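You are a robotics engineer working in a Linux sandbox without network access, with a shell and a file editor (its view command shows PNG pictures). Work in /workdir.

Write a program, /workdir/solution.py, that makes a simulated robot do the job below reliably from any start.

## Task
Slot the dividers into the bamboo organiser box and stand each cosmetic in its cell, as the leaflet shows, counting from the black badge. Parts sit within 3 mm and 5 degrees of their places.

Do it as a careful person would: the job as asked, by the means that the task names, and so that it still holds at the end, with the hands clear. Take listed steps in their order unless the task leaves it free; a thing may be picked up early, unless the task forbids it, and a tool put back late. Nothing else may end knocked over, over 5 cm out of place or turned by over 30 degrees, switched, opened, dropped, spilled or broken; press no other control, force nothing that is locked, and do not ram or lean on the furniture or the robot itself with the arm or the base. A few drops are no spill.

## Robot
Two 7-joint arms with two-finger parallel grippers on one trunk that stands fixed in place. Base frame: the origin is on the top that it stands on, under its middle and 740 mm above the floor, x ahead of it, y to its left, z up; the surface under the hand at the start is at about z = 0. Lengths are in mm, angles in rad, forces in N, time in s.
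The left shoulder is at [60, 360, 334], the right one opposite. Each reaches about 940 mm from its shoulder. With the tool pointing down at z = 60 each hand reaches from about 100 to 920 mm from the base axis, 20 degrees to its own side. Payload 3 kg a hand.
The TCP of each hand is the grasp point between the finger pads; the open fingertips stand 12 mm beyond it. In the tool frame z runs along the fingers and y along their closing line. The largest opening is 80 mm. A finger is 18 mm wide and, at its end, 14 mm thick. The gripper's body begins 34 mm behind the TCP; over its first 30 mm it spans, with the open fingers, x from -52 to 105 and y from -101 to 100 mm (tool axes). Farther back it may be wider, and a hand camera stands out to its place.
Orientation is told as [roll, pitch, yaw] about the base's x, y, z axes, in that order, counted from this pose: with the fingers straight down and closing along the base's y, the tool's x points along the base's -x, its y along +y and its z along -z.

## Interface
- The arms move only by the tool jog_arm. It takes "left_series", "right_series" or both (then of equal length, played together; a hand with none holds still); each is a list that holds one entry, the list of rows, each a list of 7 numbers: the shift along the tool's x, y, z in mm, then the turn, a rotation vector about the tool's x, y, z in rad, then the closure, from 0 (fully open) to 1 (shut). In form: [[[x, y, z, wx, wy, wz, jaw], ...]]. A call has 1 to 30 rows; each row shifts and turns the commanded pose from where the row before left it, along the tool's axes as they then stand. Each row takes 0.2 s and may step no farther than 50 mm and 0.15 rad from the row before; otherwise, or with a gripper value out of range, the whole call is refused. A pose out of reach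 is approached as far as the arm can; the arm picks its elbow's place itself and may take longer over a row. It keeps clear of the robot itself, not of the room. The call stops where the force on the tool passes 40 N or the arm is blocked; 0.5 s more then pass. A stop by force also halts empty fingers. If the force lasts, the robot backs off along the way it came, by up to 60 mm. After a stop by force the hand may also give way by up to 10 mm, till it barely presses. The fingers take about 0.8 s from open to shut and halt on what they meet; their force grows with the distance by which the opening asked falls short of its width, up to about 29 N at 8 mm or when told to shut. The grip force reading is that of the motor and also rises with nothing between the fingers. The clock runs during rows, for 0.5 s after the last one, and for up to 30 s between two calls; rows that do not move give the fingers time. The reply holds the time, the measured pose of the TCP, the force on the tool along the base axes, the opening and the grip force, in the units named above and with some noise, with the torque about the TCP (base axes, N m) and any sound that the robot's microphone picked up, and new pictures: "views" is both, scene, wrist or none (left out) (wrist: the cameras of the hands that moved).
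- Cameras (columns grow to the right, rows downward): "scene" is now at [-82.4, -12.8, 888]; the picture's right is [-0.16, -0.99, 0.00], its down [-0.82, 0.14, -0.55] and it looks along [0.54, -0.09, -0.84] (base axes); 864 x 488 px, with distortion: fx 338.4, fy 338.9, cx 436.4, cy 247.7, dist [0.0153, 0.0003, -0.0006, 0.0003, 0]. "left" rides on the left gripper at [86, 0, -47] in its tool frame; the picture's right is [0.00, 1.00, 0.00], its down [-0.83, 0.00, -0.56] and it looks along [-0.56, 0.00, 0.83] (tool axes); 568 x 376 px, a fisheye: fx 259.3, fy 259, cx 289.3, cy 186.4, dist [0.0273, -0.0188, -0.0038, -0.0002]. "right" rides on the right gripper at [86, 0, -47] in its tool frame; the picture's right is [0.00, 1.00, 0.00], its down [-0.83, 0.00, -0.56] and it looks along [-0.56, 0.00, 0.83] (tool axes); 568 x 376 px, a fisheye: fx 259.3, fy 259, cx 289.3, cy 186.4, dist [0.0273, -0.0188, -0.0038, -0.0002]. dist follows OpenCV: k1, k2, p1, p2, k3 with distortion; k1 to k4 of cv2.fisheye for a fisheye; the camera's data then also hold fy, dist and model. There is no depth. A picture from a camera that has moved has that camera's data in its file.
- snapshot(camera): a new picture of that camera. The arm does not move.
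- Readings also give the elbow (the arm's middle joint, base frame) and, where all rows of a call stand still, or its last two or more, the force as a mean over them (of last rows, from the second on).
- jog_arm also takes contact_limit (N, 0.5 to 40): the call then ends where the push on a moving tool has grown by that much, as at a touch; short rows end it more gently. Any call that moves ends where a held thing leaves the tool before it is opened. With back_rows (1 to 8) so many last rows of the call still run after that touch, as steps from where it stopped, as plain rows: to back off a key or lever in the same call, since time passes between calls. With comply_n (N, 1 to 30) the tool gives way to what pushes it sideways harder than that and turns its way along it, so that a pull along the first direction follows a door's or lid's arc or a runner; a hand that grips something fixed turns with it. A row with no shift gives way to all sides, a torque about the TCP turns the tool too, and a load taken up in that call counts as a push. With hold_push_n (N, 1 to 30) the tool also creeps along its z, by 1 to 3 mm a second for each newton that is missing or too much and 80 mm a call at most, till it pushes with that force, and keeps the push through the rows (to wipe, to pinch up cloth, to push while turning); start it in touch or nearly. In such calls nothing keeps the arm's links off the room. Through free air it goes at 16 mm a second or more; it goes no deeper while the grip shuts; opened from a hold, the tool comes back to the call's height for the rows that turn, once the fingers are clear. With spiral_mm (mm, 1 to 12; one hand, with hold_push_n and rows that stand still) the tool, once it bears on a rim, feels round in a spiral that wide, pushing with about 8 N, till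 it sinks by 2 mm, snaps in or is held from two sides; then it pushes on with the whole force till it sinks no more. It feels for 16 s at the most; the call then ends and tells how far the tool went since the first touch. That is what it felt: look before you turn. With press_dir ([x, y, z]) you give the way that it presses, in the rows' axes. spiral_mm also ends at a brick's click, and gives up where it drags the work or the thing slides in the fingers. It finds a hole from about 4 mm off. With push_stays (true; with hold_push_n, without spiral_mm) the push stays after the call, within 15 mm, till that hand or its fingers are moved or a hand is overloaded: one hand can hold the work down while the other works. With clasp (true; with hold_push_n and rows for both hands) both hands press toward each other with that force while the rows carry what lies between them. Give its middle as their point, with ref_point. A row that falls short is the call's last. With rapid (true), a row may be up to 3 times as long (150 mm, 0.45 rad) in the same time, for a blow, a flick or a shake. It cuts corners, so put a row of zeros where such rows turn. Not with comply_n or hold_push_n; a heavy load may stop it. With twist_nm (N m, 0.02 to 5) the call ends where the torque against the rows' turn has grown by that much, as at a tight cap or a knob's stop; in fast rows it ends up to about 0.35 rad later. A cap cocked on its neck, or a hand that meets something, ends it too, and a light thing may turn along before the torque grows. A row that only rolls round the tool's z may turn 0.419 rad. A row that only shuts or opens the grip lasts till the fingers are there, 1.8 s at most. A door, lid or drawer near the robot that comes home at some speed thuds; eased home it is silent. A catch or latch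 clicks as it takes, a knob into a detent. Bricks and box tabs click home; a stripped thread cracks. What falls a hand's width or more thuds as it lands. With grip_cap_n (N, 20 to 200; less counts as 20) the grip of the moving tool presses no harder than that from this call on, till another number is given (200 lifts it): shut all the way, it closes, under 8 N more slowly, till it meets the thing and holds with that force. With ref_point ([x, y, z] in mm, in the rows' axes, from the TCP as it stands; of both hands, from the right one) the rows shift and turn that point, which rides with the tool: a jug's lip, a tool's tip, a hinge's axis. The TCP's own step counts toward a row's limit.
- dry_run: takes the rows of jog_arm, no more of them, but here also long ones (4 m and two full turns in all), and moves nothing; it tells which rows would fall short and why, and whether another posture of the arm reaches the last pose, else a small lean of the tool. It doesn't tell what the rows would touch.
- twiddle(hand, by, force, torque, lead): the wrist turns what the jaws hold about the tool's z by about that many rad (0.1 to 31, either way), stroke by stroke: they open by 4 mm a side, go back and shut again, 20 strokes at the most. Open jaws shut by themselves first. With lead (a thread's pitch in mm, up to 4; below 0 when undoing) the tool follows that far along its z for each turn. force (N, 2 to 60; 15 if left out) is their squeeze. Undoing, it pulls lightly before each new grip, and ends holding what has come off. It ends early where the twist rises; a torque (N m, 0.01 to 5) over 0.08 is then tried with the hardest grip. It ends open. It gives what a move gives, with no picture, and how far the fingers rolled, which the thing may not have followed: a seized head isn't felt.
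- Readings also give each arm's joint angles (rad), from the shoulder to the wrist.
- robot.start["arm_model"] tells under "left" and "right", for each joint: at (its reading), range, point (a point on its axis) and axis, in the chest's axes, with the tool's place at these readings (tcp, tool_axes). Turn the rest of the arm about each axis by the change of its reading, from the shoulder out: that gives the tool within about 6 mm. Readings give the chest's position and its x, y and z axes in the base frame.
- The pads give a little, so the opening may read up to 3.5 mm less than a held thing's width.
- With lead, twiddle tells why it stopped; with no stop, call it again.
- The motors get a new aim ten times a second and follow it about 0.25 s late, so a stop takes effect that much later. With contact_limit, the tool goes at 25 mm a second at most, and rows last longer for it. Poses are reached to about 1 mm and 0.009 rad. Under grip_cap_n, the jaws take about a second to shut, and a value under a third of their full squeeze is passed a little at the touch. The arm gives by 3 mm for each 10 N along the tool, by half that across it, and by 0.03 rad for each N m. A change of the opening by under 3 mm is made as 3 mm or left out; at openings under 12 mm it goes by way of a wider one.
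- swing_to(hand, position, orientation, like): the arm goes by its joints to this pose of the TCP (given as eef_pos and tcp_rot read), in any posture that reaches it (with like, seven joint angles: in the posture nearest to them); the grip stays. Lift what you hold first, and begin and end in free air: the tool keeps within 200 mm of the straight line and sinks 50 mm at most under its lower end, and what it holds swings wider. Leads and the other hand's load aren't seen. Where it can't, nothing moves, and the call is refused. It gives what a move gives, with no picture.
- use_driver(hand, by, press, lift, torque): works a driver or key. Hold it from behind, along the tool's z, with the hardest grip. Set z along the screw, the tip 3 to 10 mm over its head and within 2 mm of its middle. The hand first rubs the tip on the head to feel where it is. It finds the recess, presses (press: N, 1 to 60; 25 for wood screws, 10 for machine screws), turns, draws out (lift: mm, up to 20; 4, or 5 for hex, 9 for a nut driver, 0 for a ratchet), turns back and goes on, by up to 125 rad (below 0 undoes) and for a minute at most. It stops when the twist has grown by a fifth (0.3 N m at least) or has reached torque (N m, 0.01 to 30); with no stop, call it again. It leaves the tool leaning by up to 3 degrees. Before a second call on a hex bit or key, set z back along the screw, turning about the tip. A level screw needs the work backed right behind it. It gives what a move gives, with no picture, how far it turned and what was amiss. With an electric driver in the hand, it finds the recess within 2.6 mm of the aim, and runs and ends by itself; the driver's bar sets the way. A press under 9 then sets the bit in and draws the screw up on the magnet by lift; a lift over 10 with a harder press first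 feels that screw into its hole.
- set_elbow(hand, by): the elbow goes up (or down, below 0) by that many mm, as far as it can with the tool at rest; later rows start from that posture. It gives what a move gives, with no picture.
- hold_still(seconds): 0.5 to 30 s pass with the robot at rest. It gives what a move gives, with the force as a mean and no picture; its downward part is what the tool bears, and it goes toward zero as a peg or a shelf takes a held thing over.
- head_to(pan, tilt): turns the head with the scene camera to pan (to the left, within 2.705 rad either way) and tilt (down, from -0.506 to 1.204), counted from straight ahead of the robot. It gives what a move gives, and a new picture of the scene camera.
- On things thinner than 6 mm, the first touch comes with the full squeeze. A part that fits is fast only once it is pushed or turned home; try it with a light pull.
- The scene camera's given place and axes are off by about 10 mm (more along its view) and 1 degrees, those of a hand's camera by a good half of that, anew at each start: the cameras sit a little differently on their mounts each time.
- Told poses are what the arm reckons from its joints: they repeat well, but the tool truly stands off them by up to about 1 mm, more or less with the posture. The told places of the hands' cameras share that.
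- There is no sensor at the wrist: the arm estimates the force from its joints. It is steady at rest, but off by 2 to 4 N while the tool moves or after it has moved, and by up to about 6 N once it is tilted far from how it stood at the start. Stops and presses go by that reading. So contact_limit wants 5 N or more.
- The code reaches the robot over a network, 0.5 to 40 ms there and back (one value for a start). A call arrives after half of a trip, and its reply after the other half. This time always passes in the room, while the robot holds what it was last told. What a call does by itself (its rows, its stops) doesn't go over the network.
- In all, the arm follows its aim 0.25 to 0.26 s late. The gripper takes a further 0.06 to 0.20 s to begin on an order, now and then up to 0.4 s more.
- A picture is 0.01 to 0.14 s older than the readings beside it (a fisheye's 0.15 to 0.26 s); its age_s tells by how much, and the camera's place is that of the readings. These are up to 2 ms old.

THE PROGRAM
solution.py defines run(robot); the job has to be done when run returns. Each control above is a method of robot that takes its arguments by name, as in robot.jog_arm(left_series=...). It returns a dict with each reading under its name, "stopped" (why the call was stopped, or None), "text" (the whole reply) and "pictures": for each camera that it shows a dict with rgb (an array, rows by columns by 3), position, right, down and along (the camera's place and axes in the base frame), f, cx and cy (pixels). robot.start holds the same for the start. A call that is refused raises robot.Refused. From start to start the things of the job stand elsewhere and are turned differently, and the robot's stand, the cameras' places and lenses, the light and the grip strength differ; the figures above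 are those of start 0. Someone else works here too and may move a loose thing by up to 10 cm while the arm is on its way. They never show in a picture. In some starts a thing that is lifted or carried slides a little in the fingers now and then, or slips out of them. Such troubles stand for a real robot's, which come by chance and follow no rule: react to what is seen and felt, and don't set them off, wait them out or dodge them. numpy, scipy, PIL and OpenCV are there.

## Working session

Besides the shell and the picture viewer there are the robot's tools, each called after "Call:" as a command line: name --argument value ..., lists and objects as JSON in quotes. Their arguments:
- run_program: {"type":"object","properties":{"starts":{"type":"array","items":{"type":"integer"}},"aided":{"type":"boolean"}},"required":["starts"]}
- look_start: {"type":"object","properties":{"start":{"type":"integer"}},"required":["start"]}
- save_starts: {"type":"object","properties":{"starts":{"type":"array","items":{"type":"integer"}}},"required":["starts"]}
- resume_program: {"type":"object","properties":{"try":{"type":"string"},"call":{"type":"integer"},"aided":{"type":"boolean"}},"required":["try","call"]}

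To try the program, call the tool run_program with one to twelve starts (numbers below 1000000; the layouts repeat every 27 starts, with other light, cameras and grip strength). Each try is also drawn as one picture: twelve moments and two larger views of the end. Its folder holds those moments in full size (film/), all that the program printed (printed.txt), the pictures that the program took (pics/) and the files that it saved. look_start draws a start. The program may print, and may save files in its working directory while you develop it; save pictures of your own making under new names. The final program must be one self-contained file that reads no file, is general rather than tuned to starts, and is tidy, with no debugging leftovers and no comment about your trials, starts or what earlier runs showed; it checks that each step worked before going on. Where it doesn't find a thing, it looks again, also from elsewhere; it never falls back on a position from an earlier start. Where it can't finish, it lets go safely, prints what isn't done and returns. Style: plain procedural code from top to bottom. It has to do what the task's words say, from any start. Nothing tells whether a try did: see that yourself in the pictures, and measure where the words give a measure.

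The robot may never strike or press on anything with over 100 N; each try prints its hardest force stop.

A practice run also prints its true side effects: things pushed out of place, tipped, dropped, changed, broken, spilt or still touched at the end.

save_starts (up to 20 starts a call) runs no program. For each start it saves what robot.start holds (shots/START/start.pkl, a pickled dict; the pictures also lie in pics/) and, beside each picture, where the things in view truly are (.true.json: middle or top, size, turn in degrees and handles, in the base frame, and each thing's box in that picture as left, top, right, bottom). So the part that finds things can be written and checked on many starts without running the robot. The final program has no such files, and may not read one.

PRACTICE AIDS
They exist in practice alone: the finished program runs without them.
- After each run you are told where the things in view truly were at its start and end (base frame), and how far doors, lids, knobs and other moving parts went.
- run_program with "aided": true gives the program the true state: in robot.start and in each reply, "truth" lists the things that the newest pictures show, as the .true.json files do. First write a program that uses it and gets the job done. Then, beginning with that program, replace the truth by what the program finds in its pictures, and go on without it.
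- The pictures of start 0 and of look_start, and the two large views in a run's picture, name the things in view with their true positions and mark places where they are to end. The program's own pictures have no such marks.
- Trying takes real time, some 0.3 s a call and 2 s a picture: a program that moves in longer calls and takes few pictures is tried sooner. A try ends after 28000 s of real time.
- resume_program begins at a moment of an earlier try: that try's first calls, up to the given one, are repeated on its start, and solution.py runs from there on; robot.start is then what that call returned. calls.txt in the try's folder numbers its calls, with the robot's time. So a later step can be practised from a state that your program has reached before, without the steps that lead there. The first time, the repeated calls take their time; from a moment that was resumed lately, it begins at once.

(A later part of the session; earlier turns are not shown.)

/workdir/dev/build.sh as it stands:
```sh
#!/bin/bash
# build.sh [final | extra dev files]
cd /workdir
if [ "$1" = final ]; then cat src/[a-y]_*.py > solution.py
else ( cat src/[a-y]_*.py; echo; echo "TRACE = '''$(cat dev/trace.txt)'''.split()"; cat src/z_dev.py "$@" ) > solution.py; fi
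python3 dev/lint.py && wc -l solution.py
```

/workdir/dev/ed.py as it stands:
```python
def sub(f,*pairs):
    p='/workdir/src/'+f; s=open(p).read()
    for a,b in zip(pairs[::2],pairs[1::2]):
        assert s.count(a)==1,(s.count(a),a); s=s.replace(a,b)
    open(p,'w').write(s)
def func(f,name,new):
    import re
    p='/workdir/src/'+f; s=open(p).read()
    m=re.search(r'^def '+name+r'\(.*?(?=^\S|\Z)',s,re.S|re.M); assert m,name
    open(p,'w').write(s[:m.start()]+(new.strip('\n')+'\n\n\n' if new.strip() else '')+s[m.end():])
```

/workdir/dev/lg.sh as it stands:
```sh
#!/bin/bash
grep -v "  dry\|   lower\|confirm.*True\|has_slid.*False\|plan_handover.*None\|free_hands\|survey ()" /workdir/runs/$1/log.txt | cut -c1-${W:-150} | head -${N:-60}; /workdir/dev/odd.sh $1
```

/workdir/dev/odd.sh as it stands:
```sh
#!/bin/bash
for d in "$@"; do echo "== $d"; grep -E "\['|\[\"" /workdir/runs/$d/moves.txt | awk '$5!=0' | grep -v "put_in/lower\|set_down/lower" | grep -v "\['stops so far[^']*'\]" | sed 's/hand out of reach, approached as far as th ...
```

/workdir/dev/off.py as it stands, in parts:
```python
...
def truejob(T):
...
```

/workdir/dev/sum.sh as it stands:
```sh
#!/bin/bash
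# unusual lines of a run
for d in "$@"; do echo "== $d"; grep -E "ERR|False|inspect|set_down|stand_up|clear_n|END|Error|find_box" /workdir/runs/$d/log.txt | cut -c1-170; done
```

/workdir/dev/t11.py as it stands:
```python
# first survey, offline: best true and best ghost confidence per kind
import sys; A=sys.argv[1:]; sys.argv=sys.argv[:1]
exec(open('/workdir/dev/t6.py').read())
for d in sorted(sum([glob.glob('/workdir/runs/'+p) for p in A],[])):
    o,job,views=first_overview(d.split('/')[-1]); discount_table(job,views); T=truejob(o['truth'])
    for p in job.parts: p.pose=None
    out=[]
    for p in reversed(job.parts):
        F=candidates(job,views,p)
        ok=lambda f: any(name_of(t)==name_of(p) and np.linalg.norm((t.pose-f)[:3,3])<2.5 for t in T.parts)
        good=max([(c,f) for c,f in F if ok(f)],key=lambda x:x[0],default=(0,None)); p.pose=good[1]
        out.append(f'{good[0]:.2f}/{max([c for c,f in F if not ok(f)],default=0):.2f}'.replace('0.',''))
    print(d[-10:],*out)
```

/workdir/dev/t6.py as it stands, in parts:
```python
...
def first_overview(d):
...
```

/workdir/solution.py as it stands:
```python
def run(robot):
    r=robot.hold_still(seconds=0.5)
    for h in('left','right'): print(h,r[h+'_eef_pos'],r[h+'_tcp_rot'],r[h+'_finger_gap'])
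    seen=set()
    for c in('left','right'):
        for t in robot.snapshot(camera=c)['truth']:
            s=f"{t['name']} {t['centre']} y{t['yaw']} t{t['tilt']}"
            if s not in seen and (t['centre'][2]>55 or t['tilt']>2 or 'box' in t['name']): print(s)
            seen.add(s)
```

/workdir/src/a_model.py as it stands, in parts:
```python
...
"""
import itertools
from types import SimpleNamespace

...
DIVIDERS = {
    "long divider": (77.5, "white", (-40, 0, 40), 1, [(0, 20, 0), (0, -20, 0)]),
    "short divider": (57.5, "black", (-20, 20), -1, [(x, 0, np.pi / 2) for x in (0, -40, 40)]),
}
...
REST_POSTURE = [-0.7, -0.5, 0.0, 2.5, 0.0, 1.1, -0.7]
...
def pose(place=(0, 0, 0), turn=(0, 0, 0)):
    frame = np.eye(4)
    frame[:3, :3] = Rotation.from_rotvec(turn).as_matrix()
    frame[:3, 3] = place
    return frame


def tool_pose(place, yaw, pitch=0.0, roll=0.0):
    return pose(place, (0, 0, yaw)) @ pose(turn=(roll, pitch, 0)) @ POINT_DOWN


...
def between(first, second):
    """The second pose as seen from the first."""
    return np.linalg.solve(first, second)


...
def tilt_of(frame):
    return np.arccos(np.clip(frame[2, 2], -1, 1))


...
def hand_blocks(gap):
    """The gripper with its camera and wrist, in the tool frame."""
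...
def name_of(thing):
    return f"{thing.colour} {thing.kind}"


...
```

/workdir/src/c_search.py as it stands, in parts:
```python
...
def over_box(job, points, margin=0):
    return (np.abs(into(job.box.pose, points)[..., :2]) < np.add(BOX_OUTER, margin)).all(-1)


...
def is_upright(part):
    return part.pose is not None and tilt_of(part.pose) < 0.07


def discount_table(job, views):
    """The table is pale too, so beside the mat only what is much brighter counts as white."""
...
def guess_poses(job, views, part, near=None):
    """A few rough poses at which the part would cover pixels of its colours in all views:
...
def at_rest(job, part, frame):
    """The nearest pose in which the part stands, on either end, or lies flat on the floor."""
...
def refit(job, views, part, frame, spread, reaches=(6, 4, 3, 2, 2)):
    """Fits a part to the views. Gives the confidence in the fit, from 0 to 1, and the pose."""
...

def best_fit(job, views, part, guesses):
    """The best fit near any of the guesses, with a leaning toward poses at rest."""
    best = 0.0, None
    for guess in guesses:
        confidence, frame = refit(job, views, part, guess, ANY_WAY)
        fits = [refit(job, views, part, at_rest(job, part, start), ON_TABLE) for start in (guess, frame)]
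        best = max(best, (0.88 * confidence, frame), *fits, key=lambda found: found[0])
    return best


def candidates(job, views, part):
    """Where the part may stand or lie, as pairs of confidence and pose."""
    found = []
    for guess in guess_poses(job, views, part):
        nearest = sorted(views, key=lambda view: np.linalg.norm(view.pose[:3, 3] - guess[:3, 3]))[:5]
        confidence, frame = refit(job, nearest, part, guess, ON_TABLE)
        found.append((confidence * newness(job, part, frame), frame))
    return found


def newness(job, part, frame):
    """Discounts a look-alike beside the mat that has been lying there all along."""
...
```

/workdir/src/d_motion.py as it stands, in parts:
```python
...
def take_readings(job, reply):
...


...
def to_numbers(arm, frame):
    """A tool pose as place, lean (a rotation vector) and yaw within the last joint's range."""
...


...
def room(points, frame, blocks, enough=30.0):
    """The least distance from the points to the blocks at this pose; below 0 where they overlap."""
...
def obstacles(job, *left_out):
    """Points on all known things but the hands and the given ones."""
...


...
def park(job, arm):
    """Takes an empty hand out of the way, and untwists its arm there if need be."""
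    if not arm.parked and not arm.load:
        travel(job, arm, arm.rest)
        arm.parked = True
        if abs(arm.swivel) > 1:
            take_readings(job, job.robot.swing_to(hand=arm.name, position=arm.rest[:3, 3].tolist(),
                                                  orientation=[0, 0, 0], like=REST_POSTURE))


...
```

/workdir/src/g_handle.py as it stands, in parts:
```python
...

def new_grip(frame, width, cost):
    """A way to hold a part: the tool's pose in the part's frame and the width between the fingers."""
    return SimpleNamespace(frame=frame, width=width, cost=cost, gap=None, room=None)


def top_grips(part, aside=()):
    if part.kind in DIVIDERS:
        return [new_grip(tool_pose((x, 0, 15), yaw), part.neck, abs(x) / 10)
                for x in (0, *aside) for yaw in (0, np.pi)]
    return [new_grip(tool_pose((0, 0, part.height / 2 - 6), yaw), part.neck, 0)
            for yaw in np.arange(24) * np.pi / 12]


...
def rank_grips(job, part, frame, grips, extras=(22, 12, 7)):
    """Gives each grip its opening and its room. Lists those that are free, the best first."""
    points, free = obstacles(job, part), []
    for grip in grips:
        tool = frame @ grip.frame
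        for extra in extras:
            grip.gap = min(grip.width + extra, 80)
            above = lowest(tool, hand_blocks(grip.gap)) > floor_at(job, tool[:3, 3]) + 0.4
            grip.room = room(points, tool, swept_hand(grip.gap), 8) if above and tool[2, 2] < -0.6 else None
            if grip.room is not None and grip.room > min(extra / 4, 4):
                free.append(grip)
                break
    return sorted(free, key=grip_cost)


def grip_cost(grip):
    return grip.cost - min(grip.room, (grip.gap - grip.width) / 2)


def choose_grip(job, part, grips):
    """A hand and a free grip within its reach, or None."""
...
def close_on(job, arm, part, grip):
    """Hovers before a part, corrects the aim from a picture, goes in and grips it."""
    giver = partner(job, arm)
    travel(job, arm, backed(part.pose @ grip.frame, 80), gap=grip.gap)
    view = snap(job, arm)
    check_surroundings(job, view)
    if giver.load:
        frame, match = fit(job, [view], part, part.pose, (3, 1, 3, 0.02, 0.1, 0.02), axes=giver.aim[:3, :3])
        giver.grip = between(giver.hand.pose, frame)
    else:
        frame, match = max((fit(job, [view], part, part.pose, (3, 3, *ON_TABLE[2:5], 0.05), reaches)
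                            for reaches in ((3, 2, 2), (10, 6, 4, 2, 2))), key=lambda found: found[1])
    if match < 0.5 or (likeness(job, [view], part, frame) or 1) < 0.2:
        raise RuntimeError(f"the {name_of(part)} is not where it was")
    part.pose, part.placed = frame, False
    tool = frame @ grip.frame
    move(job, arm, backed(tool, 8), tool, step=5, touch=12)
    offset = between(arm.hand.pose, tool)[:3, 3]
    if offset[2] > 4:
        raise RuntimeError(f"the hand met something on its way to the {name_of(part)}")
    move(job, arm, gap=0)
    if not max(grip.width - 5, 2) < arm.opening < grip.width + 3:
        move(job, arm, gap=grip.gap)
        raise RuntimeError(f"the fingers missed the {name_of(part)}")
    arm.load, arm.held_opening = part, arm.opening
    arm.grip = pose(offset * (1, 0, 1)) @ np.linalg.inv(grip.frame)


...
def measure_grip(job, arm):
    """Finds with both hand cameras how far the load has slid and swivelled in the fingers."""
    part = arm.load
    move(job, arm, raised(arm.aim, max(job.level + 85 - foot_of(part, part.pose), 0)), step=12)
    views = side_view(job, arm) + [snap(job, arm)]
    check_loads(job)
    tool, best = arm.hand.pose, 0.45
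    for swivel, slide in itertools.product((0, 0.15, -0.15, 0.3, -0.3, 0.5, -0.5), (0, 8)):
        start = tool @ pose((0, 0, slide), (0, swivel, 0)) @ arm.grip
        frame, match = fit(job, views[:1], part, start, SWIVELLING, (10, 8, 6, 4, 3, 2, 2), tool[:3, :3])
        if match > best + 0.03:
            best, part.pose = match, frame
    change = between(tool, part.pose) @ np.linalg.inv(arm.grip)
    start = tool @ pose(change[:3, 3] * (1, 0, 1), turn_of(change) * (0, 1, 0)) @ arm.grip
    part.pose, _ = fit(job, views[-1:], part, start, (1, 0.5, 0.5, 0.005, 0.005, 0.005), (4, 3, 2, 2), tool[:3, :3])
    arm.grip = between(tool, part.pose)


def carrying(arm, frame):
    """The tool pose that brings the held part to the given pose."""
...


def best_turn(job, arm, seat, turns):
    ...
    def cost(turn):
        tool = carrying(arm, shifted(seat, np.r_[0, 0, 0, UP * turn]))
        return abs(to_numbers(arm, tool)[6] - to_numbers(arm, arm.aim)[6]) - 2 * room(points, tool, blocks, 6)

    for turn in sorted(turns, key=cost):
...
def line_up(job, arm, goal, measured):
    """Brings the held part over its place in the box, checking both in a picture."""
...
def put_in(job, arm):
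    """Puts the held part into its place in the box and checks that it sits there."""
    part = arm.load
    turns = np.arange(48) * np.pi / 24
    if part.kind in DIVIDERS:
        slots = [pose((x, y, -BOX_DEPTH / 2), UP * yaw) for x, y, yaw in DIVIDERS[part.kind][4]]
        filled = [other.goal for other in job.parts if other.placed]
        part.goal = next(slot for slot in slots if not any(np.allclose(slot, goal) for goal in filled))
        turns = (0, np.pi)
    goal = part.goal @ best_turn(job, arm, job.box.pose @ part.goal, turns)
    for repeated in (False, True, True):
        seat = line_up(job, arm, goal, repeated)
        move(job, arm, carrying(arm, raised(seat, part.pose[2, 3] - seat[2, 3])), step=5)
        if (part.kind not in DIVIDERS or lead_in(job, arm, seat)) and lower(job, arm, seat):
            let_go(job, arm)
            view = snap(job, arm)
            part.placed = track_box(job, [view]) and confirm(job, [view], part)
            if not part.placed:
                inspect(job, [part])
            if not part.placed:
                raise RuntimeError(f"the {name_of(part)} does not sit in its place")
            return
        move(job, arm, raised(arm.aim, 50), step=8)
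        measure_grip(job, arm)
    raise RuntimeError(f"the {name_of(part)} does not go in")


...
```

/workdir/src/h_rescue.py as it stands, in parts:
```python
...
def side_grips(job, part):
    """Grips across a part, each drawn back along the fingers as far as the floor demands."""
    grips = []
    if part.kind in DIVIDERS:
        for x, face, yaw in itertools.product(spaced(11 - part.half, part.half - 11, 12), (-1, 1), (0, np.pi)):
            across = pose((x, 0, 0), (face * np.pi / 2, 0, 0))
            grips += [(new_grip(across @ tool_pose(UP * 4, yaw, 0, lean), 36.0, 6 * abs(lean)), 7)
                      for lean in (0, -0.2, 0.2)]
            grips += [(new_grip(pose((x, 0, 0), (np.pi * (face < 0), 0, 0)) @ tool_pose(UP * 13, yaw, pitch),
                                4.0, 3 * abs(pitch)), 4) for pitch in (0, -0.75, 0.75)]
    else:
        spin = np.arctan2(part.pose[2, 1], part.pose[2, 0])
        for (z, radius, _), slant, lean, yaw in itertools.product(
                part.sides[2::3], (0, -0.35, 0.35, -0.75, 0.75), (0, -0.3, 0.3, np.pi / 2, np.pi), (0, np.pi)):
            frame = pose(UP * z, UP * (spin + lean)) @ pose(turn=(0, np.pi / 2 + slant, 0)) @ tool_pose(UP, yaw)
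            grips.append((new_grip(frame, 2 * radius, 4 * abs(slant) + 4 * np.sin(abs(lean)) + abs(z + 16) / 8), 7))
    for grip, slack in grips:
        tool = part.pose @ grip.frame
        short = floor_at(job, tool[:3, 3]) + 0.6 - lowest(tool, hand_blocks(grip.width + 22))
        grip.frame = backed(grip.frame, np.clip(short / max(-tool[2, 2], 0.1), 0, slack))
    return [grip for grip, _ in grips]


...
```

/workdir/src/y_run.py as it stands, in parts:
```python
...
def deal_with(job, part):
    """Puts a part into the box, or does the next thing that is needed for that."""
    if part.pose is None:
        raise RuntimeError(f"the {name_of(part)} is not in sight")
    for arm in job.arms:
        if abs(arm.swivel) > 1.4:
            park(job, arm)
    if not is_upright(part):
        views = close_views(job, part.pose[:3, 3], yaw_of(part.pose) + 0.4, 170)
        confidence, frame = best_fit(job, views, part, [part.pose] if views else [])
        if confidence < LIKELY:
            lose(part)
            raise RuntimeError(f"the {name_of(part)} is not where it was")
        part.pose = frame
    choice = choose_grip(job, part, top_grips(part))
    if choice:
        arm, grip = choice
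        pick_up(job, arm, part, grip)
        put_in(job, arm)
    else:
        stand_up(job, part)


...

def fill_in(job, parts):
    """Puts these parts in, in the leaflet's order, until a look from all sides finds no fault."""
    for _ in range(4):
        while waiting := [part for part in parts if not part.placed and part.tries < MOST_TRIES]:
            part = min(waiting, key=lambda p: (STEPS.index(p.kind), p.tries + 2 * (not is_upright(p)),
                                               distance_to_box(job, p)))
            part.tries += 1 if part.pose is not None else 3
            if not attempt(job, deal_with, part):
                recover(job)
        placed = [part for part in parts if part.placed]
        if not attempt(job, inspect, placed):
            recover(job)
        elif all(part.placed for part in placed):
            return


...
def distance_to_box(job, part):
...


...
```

```bash
cd /workdir && cat dev/t6.py | head -30; cat > /tmp/e.py <<'E'
exec(open('/workdir/dev/ed.py').read())
sub('g_handle.py',
'''    for swivel, slide in itertools.product((0, 0.15, -0.15, 0.3, -0.3, 0.5, -0.5), (0, 8)):
        start = tool @ pose((0, 0, slide), (0, swivel, 0)) @ arm.grip
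''','''    shifts = (0, 14, -14, 28, -28, 42, -42, 56, -56) if part.kind in DIVIDERS else (0,)
    for shift, swivel, slide in itertools.product(shifts, (0, 0.15, -0.15, 0.3, -0.3, 0.5, -0.5), (0, 8)):
        start = tool @ pose(turn=(0, swivel, 0)) @ pose((shift, 0, slide)) @ arm.grip
''',
'''        return abs(to_numbers(arm, tool)[6] - to_numbers(arm, arm.aim)[6]) - 2 * room(points, tool, blocks, 6)
''','''        twist = to_numbers(arm, tool)[6] - to_numbers(arm, arm.aim)[6]
        return abs(twist) + (5 - room(points, tool, blocks, 5)) ** 2 / 2
''')
sub('d_motion.py','- 500))','- 470))',
'''            take_readings(job, job.robot.swing_to(hand=arm.name, position=arm.rest[:3, 3].tolist(),
                                                  orientation=[0, 0, 0], like=REST_POSTURE))
''','''            with contextlib.suppress(job.robot.Refused):
                take_readings(job, job.robot.swing_to(
                    hand=arm.name, position=arm.rest[:3, 3].tolist(), orientation=[0, 0, 0], like=REST_POSTURE))
''')
sub('a_model.py','import itertools\n','import contextlib\nimport itertools\n')
E
python3 /tmp/e.py; grep -n "REST_POSTURE" src/*.py; awk '$1==2 || $1==1' runs/021_start12/moves.txt | cut -c1-200
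cat > /tmp/t.py <<'E'
import sys; A=sys.argv[1:]; sys.argv=sys.argv[:1]
exec(open('/workdir/dev/t6.py').read())
for d in sorted(sum([glob.glob('/workdir/runs/'+p) for p in A],[])):
    o,job,views=first_overview(d.split('/')[-1]); discount_table(job,views); T=truejob(o['truth'])
    for p,t in zip(job.parts,T.parts): p.pose=t.pose
    for k in (0,2):
      p=job.parts[k]
      for q in job.parts: 
        if q.kind==p.kind: q.pose=None
      for rep in range(3):
        for c,f in candidates(job,views,p):
            e=min((between(t.pose,f) for t in T.parts if t.kind==p.kind),key=lambda e:np.linalg.norm(e[:3,3]))
            if c>0.3 and np.linalg.norm(e[:3,3])>2.5: print(d[-10:],p.kind,round(c,2),e[:3,3].round(1),round(tilt_of(e),2))
      for q,t in zip(job.parts,T.parts): q.pose=t.pose
E
python3 /tmp/t.py '017*' '021*'
```

```text
exec(open('/workdir/dev/off.py').read())
def first_overview(d):
    o=loadrun(d); R=[]
    for r in o['pics']:
        if 'overview' in r['stack']: R.append(r)
        elif R: break
    nxt=r
    job=mkjob(nxt['job']); views=[V(r) for r in R]; job.first_views=views
    job.fixtures=[f for f in job.fixtures if f.kind!='holder']
    return o,job,views
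if len(sys.argv)>1:
  for d in sys.argv[1:]:
    o,job,views=first_overview(d); T=truejob(o['truth'])
    for p in job.parts[:2]: p.pose=None
    p=job.parts[0]
    for t in T.parts[:2]:
        near=sorted(views,key=lambda v:np.linalg.norm(v.pose[:3,3]-t.pose[:3,3]))[:5]
        f,m=fit(job,near,p,t.pose,ON_TABLE,(6,4,3,2,2)); print(d,'true',round(m,2),round(likeness(job,near,p,f),2))
    job.parts[1].pose=T.parts[1].pose
    print([(round(c,2),f[:3,3].round().tolist()) for c,f in candidates(job,views,p)])
  cv2.imwrite('dev/m.png',np.vstack([np.hstack([bgr(v),np.repeat(np.uint8((v.labels&2>0)*255)[...,None],3,2)]) for v in near[:2]]))
src/a_model.py:56:REST_POSTURE = [-0.7, -0.5, 0.0, 2.5, 0.0, 1.1, -0.7]
src/d_motion.py:200:                    hand=arm.name, position=arm.rest[:3, 3].tolist(), orientation=[0, 0, 0], like=REST_POSTURE))
1 4.0 find_workplace/park/travel left 17 [379.9, 620.7, 369.3] [0.0, 0.002, 0.0] [-2.1, 0.7, 1.5] 79.9 [-0.3, -0.5, -0.3, 2.4, -0.2, 1.2, -0.5] 
2 7.8 find_workplace/park/travel right 16 [380.2, -620.4, 370.2] [0.0, 0.0, 0.0] [4.6, 0.9, -0.2] 79.9 [-0.4, -0.5, -0.3, 2.4, -0.1, 1.2, -0.6] 
017_start1 long divider 0.34 [-14.8  -0.4  -0.3] 0.0
017_start1 long divider 0.3 [-38.8  -0.4  -0.3] 0.0
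017_start3 long divider 0.31 [39.9  1.2 -0.7] 0.0
017_start3 long divider 0.39 [-16.6   1.1  -0.7] 0.0
017_start3 long divider 0.36 [-38.4   1.1  -0.7] 0.0
017_start3 long divider 0.32 [18.7  1.1 -0.7] 0.0
017_start3 long divider 0.32 [19.9  1.2 -0.7] 0.0
017_start3 long divider 0.31 [39.9  1.2 -0.7] 0.0
017_start8 long divider 0.32 [-20.1  -0.3  -0.8] 0.0
017_start8 long divider 0.32 [-39.8  -0.4  -0.8] 0.0
017_start8 long divider 0.37 [-8.2 -0.3 -0.8] 0.0
21_start13 long divider 0.3 [38.9  0.3 -0.2] 0.0
21_start13 long divider 0.31 [-39.2   0.3  -0.2] 0.0
21_start13 long divider 0.37 [13.   0.2 -0.2] 0.0
```

```bash
cd /workdir && cat > /tmp/e.py <<'E'
exec(open('/workdir/dev/ed.py').read())
func('c_search.py','best_fit','''
def surest(fits):
    return max(fits, key=lambda found: found[0])


def find_ends(job, views, part, confidence, frame):
    """A divider's long edges also match when it is shifted lengthwise, so this tries such shifts."""
    shifts = range(-40, 41, 8) if part.kind in DIVIDERS and confidence > 0.12 else ()
    return surest([(confidence, frame),
                   *(refit(job, views, part, frame @ pose((x, 0, 0)), ON_TABLE) for x in shifts)])


def best_fit(job, views, part, guesses):
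    """The best fit near any of the guesses, with a leaning toward poses at rest."""
    fits = [(0.0, None)]
    for guess in guesses:
        confidence, frame = refit(job, views, part, guess, ANY_WAY)
        fits.append((0.88 * confidence, frame))
        fits += [refit(job, views, part, at_rest(job, part, start), ON_TABLE) for start in (guess, frame)]
    return find_ends(job, views, part, *surest(fits))
''')
func('c_search.py','candidates','''
def candidates(job, views, part):
    """Where the part may stand or lie, as pairs of confidence and pose."""
    def nearest(frame):
        return sorted(views, key=lambda view: np.linalg.norm(view.pose[:3, 3] - frame[:3, 3]))[:5]

    fits = [refit(job, nearest(guess), part, guess, ON_TABLE) for guess in guess_poses(job, views, part)]
    if fits:
        fits.append(find_ends(job, nearest(surest(fits)[1]), part, *surest(fits)))
    return [(confidence * newness(job, part, frame), frame) for confidence, frame in fits]
''')
sub('g_handle.py','''        seat = line_up(job, arm, goal, repeated)
''','''        seat = line_up(job, arm, goal, repeated)
        if room(obstacles(job, part), carrying(arm, seat), hand_blocks(arm.held_opening)) < 0:
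            raise RuntimeError(f"the fingers have no room at the place of the {name_of(part)}")
''')
E
python3 /tmp/e.py; python3 dev/t11.py '017*' '021*'
```

```text
017_start1 67/00 71/00 72/00 76/00 73/00 81/00 77/07 75/00 68/00 78/00 60/05 57/10 54/21 68/35 65/39
017_start3 38/00 57/00 48/00 66/00 65/00 54/00 64/00 68/00 67/04 69/00 63/05 63/04 60/07 69/52 64/36
017_start4 62/00 59/00 54/00 67/00 71/00 69/00 73/16 76/00 67/07 76/00 56/06 56/08 53/21 70/00 60/00
017_start5 64/00 62/00 60/00 66/00 65/00 61/00 76/00 81/00 66/00 74/00 57/00 56/00 53/00 71/00 70/00
017_start8 65/00 68/00 75/00 72/00 73/00 72/00 76/14 76/00 65/04 77/00 59/04 56/22 54/25 66/32 54/21
017_start9 61/00 72/00 70/00 72/00 77/00 82/00 78/00 79/00 69/05 76/00 56/09 55/22 53/21 76/00 58/00
21_start12 58/00 65/00 58/00 63/00 69/00 62/00 71/13 75/00 69/06 73/00 58/03 57/05 54/04 70/00 54/00
21_start13 56/00 58/00 65/00 72/00 73/00 72/00 78/00 61/00 67/00 75/00 57/07 56/06 54/08 65/21 49/22
21_start14 55/00 61/00 58/00 71/00 69/00 75/00 69/00 76/00 69/07 77/00 57/05 56/07 55/03 77/00 68/00
```

```bash
cd /workdir && cat dev/inject.py; python3 dev/mk.py 021_start12 329 "{}" "a=job.arms[1]; p=[q for q in P('short divider') if not q.placed][0]; a.load=p; a.held_opening=3.2; a.gap=0; a.grip=np.linalg.inv(tool_pose((0,0,15),0)); p.pose=a.hand.pose@a.grip; job.arms[0].parked=True; attempt(job,put_in,a) or recover(job); fill_in(job,P('short divider'))"
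```

```text
_put_in=put_in
def put_in(job,arm):
    todo=DROPS.get(name_of(arm.load))
    if todo:
        how,*a=todo.pop(0); log('INJECT',name_of(arm.load),how,a)
        if how=='at':   # absolute x,y,z of the tcp, yaw change, pitch, roll: let it fall there
            f=pose((a[0],a[1],a[2]),(0,0,a[3]))@pose(turn=turn_of(arm.aim))@pose(turn=(a[5],a[4],0))
            travel(job,arm,f); move(job,arm,gap=60); move(job,arm,raised(arm.aim,40)); move(job,arm,gap=0)
        if how=='belief':  # swivel, slide: make the believed grip wrong
            arm.grip=np.linalg.inv(pose((0,0,a[1]),(0,a[0],0)))@arm.grip
    return _put_in(job,arm)
unused: ['sys']
1748 solution.py
resume at 329 ['deal_with', 'put_in', 'snap'] next ['close_on', 'snap']
```

Call:
resume_program --try "020_start12" --call 216 --aided true

```text
start 12: the program ran to its end; ended at 396 s after 40 calls; force stops 0; side effects: none; picture: runs/024_start12/film.png
truly, at the start (base frame, mm): bamboo organiser box middle [560.0, -100.0, 29.0], turned 90.0 degrees; long divider middle [620.0, -330.0, 26.0], turned 90.0 degrees; long divider middle [565.0, -330.0, 26.0], turned 90.0 degrees; short divider middle [505.0, -330.0, 26.0], turned 90.0 degrees; short divider middle [450.0, -330.0, 26.0], turned 90.0 degrees; short divider middle [395.0, -330.0, 26.0], turned 90.0 degrees; nail varnish middle [540.0, 120.0, 45.0], turned 90.0 degrees; nail varnish middle [390.0, 50.0, 45.0], turned 90.0 degrees; nail varnish middle [615.0, 50.0, 45.0], turned 90.0 degrees; nail varnish middle [465.0, 120.0, 45.0], turned 90.0 degrees; lipstick tube middle [615.0, 190.0, 46.0], turned 90.0 degrees; lipstick tube middle [465.0, 50.0, 46.0], turned 90.0 degrees; lipstick tube middle [390.0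, 120.0, 46.0], turned 90.0 degrees; balm stick middle [465.0, 190.0, 39.0], turned 90.0 degrees; balm stick middle [540.0, 50.0, 39.0], turned 90.0 degrees; balm stick middle [615.0, 120.0, 39.0], turned 90.0 degrees
truly, at the end (base frame, mm): bamboo organiser box middle [562.0, -101.0, 29.0], turned 90.0 degrees; long divider middle [582.0, -100.0, 32.0], turned 90.0 degrees; long divider middle [542.0, -100.0, 32.0], turned 90.0 degrees; short divider middle [562.0, -100.0, 32.0], turned 180.0 degrees; short divider middle [562.0, -140.0, 32.0], turned 180.0 degrees; short divider middle [562.0, -61.0, 32.0], turned 0.0 degrees; nail varnish middle [540.0, 120.0, 45.0], turned 90.0 degrees; nail varnish middle [390.0, 50.0, 45.0], turned 90.0 degrees; nail varnish middle [615.0, 50.0, 45.0], turned 90.0 degrees; nail varnish middle [465.0, 120.0, 45.0], turned 90.0 degrees; lipstick tube middle [615.0, 190.0, 46.0], turned 90.0 degrees; lipstick tube middle [465.0, 50.0, 46.0], turned 90.0 degrees; lipstick tube middle [390.0, 120.0, 46.0], turned 90.0 degrees; balm stick middle [465.0, 190.0, 39.0], turned 90.0 degrees; balm stick middle [540.0, 50.0, 39.0], turned 90.0 degrees; balm stick middle [615.0, 120.0, 39.0], turned 90.0 degrees
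['red varnish', 'teal varnish', 'purple varnish', 'yellow varnish', 'pink lipstick', 'red lipstick', 'orange lipstick', 'green balm', 'blue balm', 'yellow balm']
```

```bash
cd /workdir && cut -c1-170 runs/024_start12/log.txt
```

```text
   4    has_slid black short divider <[560.5 -60.2  81.9] y-0.3 t0.3> err[42.5 -0.2 10.9] true y0.0 t6 -> True m [0.73]
  13    measure_grip black short divider <[517.4 -60.2 100.2] y-0.4 t5.3> err[-0.6 -0.2  1.2] true y0.0 t6 -> None m [0.32 0.   0.   0.96]
  20    lower black short divider <[562.  -59.9  33. ] y0.0 t0.3> err[ 0.  41.1  1. ] true y180.0 t0 -> True m []
  24    confirm black short divider <[562.7 -60.1  31.4] y-179.9 t0.0> err[ 0.7  0.9 -0.6] true y0.0 t0 -> True m [0.8]
  40    confirm black short divider <[562.6 -60.2  32.7] y-180.0 t0.4> err[0.6 0.8 0.7] true y0.0 t0 -> True m [0.8]
  40    confirm black short divider <[ 562.3 -100.1   32.4] y179.8 t0.2> err[ 0.3 -0.1  0.4] true y180.0 t0 -> True m [0.81]
  40    confirm black short divider <[ 562.2 -140.    32.4] y179.8 t0.6> err[ 0.2 -0.   0.4] true y180.0 t1 -> True m [0.83]
  40 inspect ((black short divider,black short divider,black short divider)) -> None 0.7s
  40 END clock 395.2 cpu 4 pics 9
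```

```bash
cd /workdir && python3 dev/mk.py 015_start2 116 "{'white long divider':[('at',440,-110,95,0,0,0.25),('at',560,-100,95,0,0,0.25)]}" "fill_in(job,P('long divider'))"
```

```text
unused: ['sys']
1748 solution.py
resume at 116 ['overview', 'look', 'snap'] next ['close_on', 'snap']
```

Call:
resume_program --try "015_start2" --call 116 --aided true

```text
start 2: the program ran to its end; ended at 2467 s after 1361 calls; force stops 0; side effects: none; picture: runs/025_start2/film.png
truly, at the start (base frame, mm): bamboo organiser box middle [560.0, -100.0, 29.0], turned 90.0 degrees; long divider middle [620.0, -330.0, 26.0], turned 90.0 degrees; long divider middle [565.0, -330.0, 26.0], turned 90.0 degrees; short divider middle [505.0, -330.0, 26.0], turned 90.0 degrees; short divider middle [450.0, -330.0, 26.0], turned 90.0 degrees; short divider middle [395.0, -330.0, 26.0], turned 90.0 degrees; nail varnish middle [540.0, 120.0, 45.0], turned 90.0 degrees; nail varnish middle [390.0, 50.0, 45.0], turned 90.0 degrees; nail varnish middle [615.0, 50.0, 45.0], turned 90.0 degrees; nail varnish middle [465.0, 120.0, 45.0], turned 90.0 degrees; lipstick tube middle [615.0, 190.0, 46.0], turned 90.0 degrees; lipstick tube middle [465.0, 50.0, 46.0], turned 90.0 degrees; lipstick tube middle [390.0, 120.0, 46.0], turned 90.0 degrees; balm stick middle [465.0, 190.0, 39.0], turned 90.0 degrees; balm stick middle [540.0, 50.0, 39.0], turned 90.0 degrees; balm stick middle [615.0, 120.0, 39.0], turned 90.0 degrees
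truly, at the end (base frame, mm): bamboo organiser box middle [559.0, -102.0, 29.0], turned 90.0 degrees; long divider middle [558.0, -101.0, 29.0], turned 90.0 degrees; long divider middle [411.0, -130.0, 26.0], turned 90.0 degrees; short divider middle [505.0, -330.0, 26.0], turned 90.0 degrees; short divider middle [450.0, -330.0, 26.0], turned 90.0 degrees; short divider middle [395.0, -330.0, 26.0], turned 90.0 degrees; nail varnish middle [540.0, 120.0, 45.0], turned 90.0 degrees; nail varnish middle [390.0, 50.0, 45.0], turned 90.0 degrees; nail varnish middle [615.0, 50.0, 45.0], turned 90.0 degrees; nail varnish middle [465.0, 120.0, 45.0], turned 90.0 degrees; lipstick tube middle [615.0, 190.0, 46.0], turned 90.0 degrees; lipstick tube middle [465.0, 50.0, 46.0], turned 90.0 degrees; lipstick tube middle [390.0, 120.0, 46.0], turned 90.0 degrees; balm stick middle [465.0, 190.0, 39.0], turned 90.0 degrees; balm stick middle [540.0, 50.0, 39.0], turned 90.0 degrees; balm stick middle [615.0, 120.0, 39.0], turned 90.0 degrees
Setback: the white long divider slipped out of the fingers.
Setback: the white long divider slipped out of the fingers.
Setback: the white long divider cannot be gripped.
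Setback: the fingers have no room at the place of the white long divider.
Setback: the fingers have no room at the place of the white long divider.
Setback: the white long divider cannot be gripped.
Setback: the white long divider does not go in.
Setback: the white long divider cannot be gripped.
Setback: the fingers have no room at the place of the white long divider.
Setback: the white long divider cannot be gripped.
Setback: the fingers have no room at the place of the white long divider.
Setback: the white long divider cannot be gripped.
Setback: the white long divider does not go in.
Setback: the white long divider cannot be gripped.
Setback: the fingers have no room at the place of the white long divider.
Setback: the white long divider cannot be gripped.
Setback: the fingers have no room at the place of the white long divider.
Setback: the white long divider cannot be gripped.
Setback: the white long divider cannot be gripped.
['white long divider', 'white long divider', 'black short divider', 'black short divider', 'black short divider', 'red varnish', 'teal varnish', 'purple varnish', 'yellow varnish', 'pink lipstick', 'red lipstick', 'orange lipstick', 'green balm', 'blue balm', 'yellow balm']
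```

```bash
cd /workdir; N=26 W=170 dev/lg.sh 025_start2; python3 - <<'E'
import pickle
o=pickle.load(open('/workdir/runs/025_start2/out.pkl','rb'))
print([(r['n'],r['stack'][-3]) for r in o['pics'][:60] if 'close_views' in r['stack']])
E
```

```text
   7    close_on white long divider <[ 564.7 -329.3   26. ] y-90.2 t0.0> err[-0.3  0.7 -0. ] true y90.0 t0 -> None m [0.92 0.92]
   8 INJECT white long divider at [440, -110, 95, 0, 0, 0.25]
  15 ERR deal_with the white long divider slipped out of the fingers
  76    locate white long divider <[ 425.8 -109.4   10. ] y89.8 t90.0> err[-0.2  0.6 -0. ] true y90.0 t90 -> None m [0.51 0.49 0.48 0.51]
  82    close_on white long divider <[ 619.9 -329.5   26. ] y89.8 t0.0> err[-0.1  0.5 -0. ] true y90.0 t0 -> None m [0.95 0.95]
  83 INJECT white long divider at [560, -100, 95, 0, 0, 0.25]
  87 ERR deal_with the white long divider slipped out of the fingers
 150    locate white long divider <[557.3 -99.2  30.1] y-90.0 t37.7> err[-0.7  0.8  0.1] true y90.0 t37 -> None m [0.73 0.67 0.62 0.65]
 170 clear_neighbour (white long divider,()) -> False 0.0s
 170 ERR stand_up the white long divider cannot be gripped
 234 plan_handover (white long divider,frame=<[-66.5 -10.6   0. ] y180.0 t90.0> width=36.00 cost=0 gap=58.00 room=4.63) -> (right,<[ 464. -100.  118.] y0.0 t45.0>,frame=<
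 240    close_on white long divider <[ 425.7 -107.4   10. ] y89.6 t90.0> err[-0.3  2.6 -0. ] true y90.0 t90 -> None m [0.85 0.85]
 249    close_on white long divider <[ 462.9 -100.6  118.9] y0.2 t45.2> err[-0.1  0.4  0.9] true y0.0 t45 -> None m [0.78]
 258    has_slid white long divider <[410.4 -89.8  80.8] y-0.1 t0.2> err[ 0.4 -0.8  0.8] true y0.0 t1 -> True m [0.51]
 266    measure_grip white long divider <[410.  -89.7 112.3] y0.1 t0.5> err[-0.  -0.7  1.3] true y0.0 t1 -> None m [0.   0.27 0.37 0.73]
 272 set_down (left,<[0. 0. 0.] y0.0 t0.0>) -> None 3.5s
 272 stand_up (white long divider) -> None 3.9s
 272 deal_with (white long divider) -> None 5.8s
 283    close_on white long divider <[410.1 -89.3  26. ] y-0.0 t0.0> err[-0.9  0.7 -0. ] true y0.0 t0 -> None m [0.87 0.87]
 290 ERR deal_with the fingers have no room at the place of the white long divider
 302 set_down (right,<[  1.6   0.  -16.9] y0.0 t0.0>) -> None 0.1s
 346    close_on white long divider <[410.3 -90.   26. ] y89.9 t0.0> err[-0.7  0.  -0. ] true y90.0 t0 -> None m [0.93 0.93]
 351 ERR deal_with the fingers have no room at the place of the white long divider
 361 set_down (right,<[  0.3   0.  -15.3] y0.0 t0.0>) -> None 0.1s
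 420 clear_neighbour (white long divider,()) -> False 0.0s
 420 ERR stand_up the white long divider cannot be gripped
== 025_start2
[(60, 'close_views'), (66, 'close_views'), (71, 'close_views'), (76, 'close_views'), (133, 'close_views'), (140, 'close_views'), (145, 'close_views'), (150, 'close_views'), (155, 'close_views'), (159, 'close_views'), (164, 'close_views'), (168, 'close_views'), (214, 'close_views'), (218, 'close_views'), (223, 'close_views'), (228, 'close_views')]
```

```bash
cd /workdir && cat > /tmp/e.py <<'E'
exec(open('/workdir/dev/ed.py').read())
func('g_handle.py','new_grip','''
def new_grip(held, width, cost, lean=0.0):
    """A way to hold a part. `held` is the tool's pose in the part's frame once the fingers are shut.
    `frame` is that pose before, which differs where the fingers right a leaning divider."""
    return SimpleNamespace(held=held, frame=pose(turn=(lean, 0, 0)) @ held, width=width,
                           span=width + 36 * np.sin(abs(lean)), cost=cost, gap=None, room=None)
''')
func('g_handle.py','top_grips','''
def top_grips(part, aside=(), leans=()):
    if part.kind in DIVIDERS:
        return [new_grip(tool_pose((x, 0, 15), yaw), part.neck, abs(x) / 10 + 6 * abs(lean), lean)
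                for x, lean, yaw in itertools.product((0, *aside), (0, *leans), (0, np.pi))]
    return [new_grip(tool_pose((0, 0, part.height / 2 - 6), yaw), part.neck, 0)
            for yaw in np.arange(24) * np.pi / 12]
''')
sub('g_handle.py','grip.gap = min(grip.width + extra, 80)','grip.gap = min(grip.span + extra, 80)',
 '(grip.gap - grip.width) / 2','(grip.gap - grip.span) / 2',
 'pose(offset * (1, 0, 1)) @ np.linalg.inv(grip.frame)','pose(offset * (1, 0, 1)) @ np.linalg.inv(grip.held)')
sub('y_run.py','''    choice = choose_grip(job, part, top_grips(part))
''','''    choice = (choose_grip(job, part, top_grips(part))
              or choose_grip(job, part, top_grips(part, (-40, 40), (-0.9, -0.6, -0.3, 0.3, 0.6, 0.9))))
''')
sub('h_rescue.py','for lean in (0, -0.2, 0.2)]','for lean in (0, -0.2, 0.2, -0.4, 0.4)]')
E
python3 /tmp/e.py; python3 dev/mk.py 025_start2 270 "{}" "recover(job); fill_in(job,P('long divider'))"
```

```text
unused: ['sys']
1751 solution.py
resume at 280 ['pick_up', 'close_on', 'snap'] next ['line_up', 'snap']
```

```bash
cd /workdir && python3 dev/mk.py 025_start2 306 "{}" "fill_in(job,P('long divider'))"
```

```text
unused: ['sys']
1751 solution.py
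resume at 307 ['overview', 'look', 'snap'] next ['look', 'snap']
```

Call:
resume_program --try "025_start2" --call 423 --aided true

```text
start 2: the program ran to its end; ended at 1117 s after 246 calls; force stops 0; side effects: none; picture: runs/026_start2/film.png
truly, at the start (base frame, mm): bamboo organiser box middle [560.0, -100.0, 29.0], turned 90.0 degrees; long divider middle [620.0, -330.0, 26.0], turned 90.0 degrees; long divider middle [565.0, -330.0, 26.0], turned 90.0 degrees; short divider middle [505.0, -330.0, 26.0], turned 90.0 degrees; short divider middle [450.0, -330.0, 26.0], turned 90.0 degrees; short divider middle [395.0, -330.0, 26.0], turned 90.0 degrees; nail varnish middle [540.0, 120.0, 45.0], turned 90.0 degrees; nail varnish middle [390.0, 50.0, 45.0], turned 90.0 degrees; nail varnish middle [615.0, 50.0, 45.0], turned 90.0 degrees; nail varnish middle [465.0, 120.0, 45.0], turned 90.0 degrees; lipstick tube middle [615.0, 190.0, 46.0], turned 90.0 degrees; lipstick tube middle [465.0, 50.0, 46.0], turned 90.0 degrees; lipstick tube middle [390.0, 120.0, 46.0], turned 90.0 degrees; balm stick middle [465.0, 190.0, 39.0], turned 90.0 degrees; balm stick middle [540.0, 50.0, 39.0], turned 90.0 degrees; balm stick middle [615.0, 120.0, 39.0], turned 90.0 degrees
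truly, at the end (base frame, mm): bamboo organiser box middle [560.0, -102.0, 29.0], turned 90.0 degrees; long divider middle [540.0, -102.0, 32.0], turned 90.0 degrees; long divider middle [580.0, -101.0, 32.0], turned 90.0 degrees; short divider middle [505.0, -330.0, 26.0], turned 90.0 degrees; short divider middle [450.0, -330.0, 26.0], turned 90.0 degrees; short divider middle [395.0, -330.0, 26.0], turned 90.0 degrees; nail varnish middle [540.0, 120.0, 45.0], turned 90.0 degrees; nail varnish middle [390.0, 50.0, 45.0], turned 90.0 degrees; nail varnish middle [615.0, 50.0, 45.0], turned 90.0 degrees; nail varnish middle [465.0, 120.0, 45.0], turned 90.0 degrees; lipstick tube middle [615.0, 190.0, 46.0], turned 90.0 degrees; lipstick tube middle [465.0, 50.0, 46.0], turned 90.0 degrees; lipstick tube middle [390.0, 120.0, 46.0], turned 90.0 degrees; balm stick middle [465.0, 190.0, 39.0], turned 90.0 degrees; balm stick middle [540.0, 50.0, 39.0], turned 90.0 degrees; balm stick middle [615.0, 120.0, 39.0], turned 90.0 degrees
Setback: the white long divider does not go in.
Setback: the fingers have no room at the place of the white long divider.
['black short divider', 'black short divider', 'black short divider', 'red varnish', 'teal varnish', 'purple varnish', 'yellow varnish', 'pink lipstick', 'red lipstick', 'orange lipstick', 'green balm', 'blue balm', 'yellow balm']
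```

```bash
cd /workdir && sed -n '1p;307p;423p' runs/025_start2/calls.txt; N=26 W=170 dev/lg.sh 026_start2
```

```text
1 3.0 s jog_arm
307 525.9 s hold_still
423 717.1 s snapshot
   7    close_on white long divider <[412.4 -93.4  26. ] y89.4 t0.0> err[ 0.4  0.6 -0. ] true y90.0 t0 -> None m [0.79 0.89]
  27    measure_grip white long divider <[538.7 -99.5 111.2] y89.9 t0.1> err[-0.3  0.5  0.2] true y90.0 t0 -> None m [0.4  0.14 0.13 0.75]
  45    measure_grip white long divider <[ 539.4 -100.6  112.1] y90.0 t0.1> err[-0.6  0.4  1.1] true y90.0 t0 -> None m [0.4  0.22 0.12 0.76]
  63    measure_grip white long divider <[ 539.5 -100.3  110.9] y90.1 t0.3> err[-0.5 -0.3 -0.1] true y90.0 t0 -> None m [0.42 0.13 0.13 0.74]
  63 ERR deal_with the white long divider does not go in
  72 set_down (right,<[ -0.7   0.3 -14.6] y-0.2 t0.4>) -> None 0.2s
 116    close_on white long divider <[ 411.  -109.8   26. ] y89.6 t0.0> err[ 0.   0.2 -0. ] true y90.0 t0 -> None m [0.9 0.9]
 121 ERR deal_with the fingers have no room at the place of the white long divider
 131 set_down (right,<[  0.1   0.  -15.1] y0.0 t0.0>) -> None 0.2s
 197    close_on white long divider <[557.4 -99.   30.1] y-89.9 t38.4> err[-0.6  1.   1.1] true y90.0 t38 -> None m [0.79 0.79]
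 210 deal_with (white long divider) -> None 2.5s
 216    close_on white long divider <[410.2 -98.4  26. ] y90.0 t0.0> err[-0.8  0.6 -0. ] true y90.0 t0 -> None m [0.94 0.94]
 229 deal_with (white long divider) -> None 0.5s
 246 inspect ((white long divider,white long divider)) -> None 0.8s
 246 END clock 1116.2 cpu 21 pics 44
== 026_start2
```

```bash
cd /workdir && cat > /tmp/e.py <<'E'
exec(open('/workdir/dev/ed.py').read())
sub('y_run.py','''            part = min(waiting, key=lambda p: (STEPS.index(p.kind), p.tries + 2 * (not is_upright(p)),
                                               distance_to_box(job, p)))
''','''            part = min(waiting, key=lambda candidate: turn_in_line(job, candidate))
''','def fill_in(','''def turn_in_line(job, part):
    """Within a step: first what has fallen into the box, then what stands, the nearest first."""
    if part.pose is None:
        return STEPS.index(part.kind), part.tries + 2, np.inf
    delay = -3 if over_box(job, part.pose[:3, 3], 20) else 2 * (not is_upright(part))
    return STEPS.index(part.kind), part.tries + delay, np.linalg.norm((part.pose - job.box.pose)[:3, 3])


def fill_in(''')
func('y_run.py','distance_to_box','')
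E
python3 /tmp/e.py; dev/build.sh; sed -i 's/"ERR|False|inspect/"ERR|confirm.*False|has_slid.*True|measure_g/' dev/sum.sh
```

```text
unused: ['sys']
1727 solution.py
```

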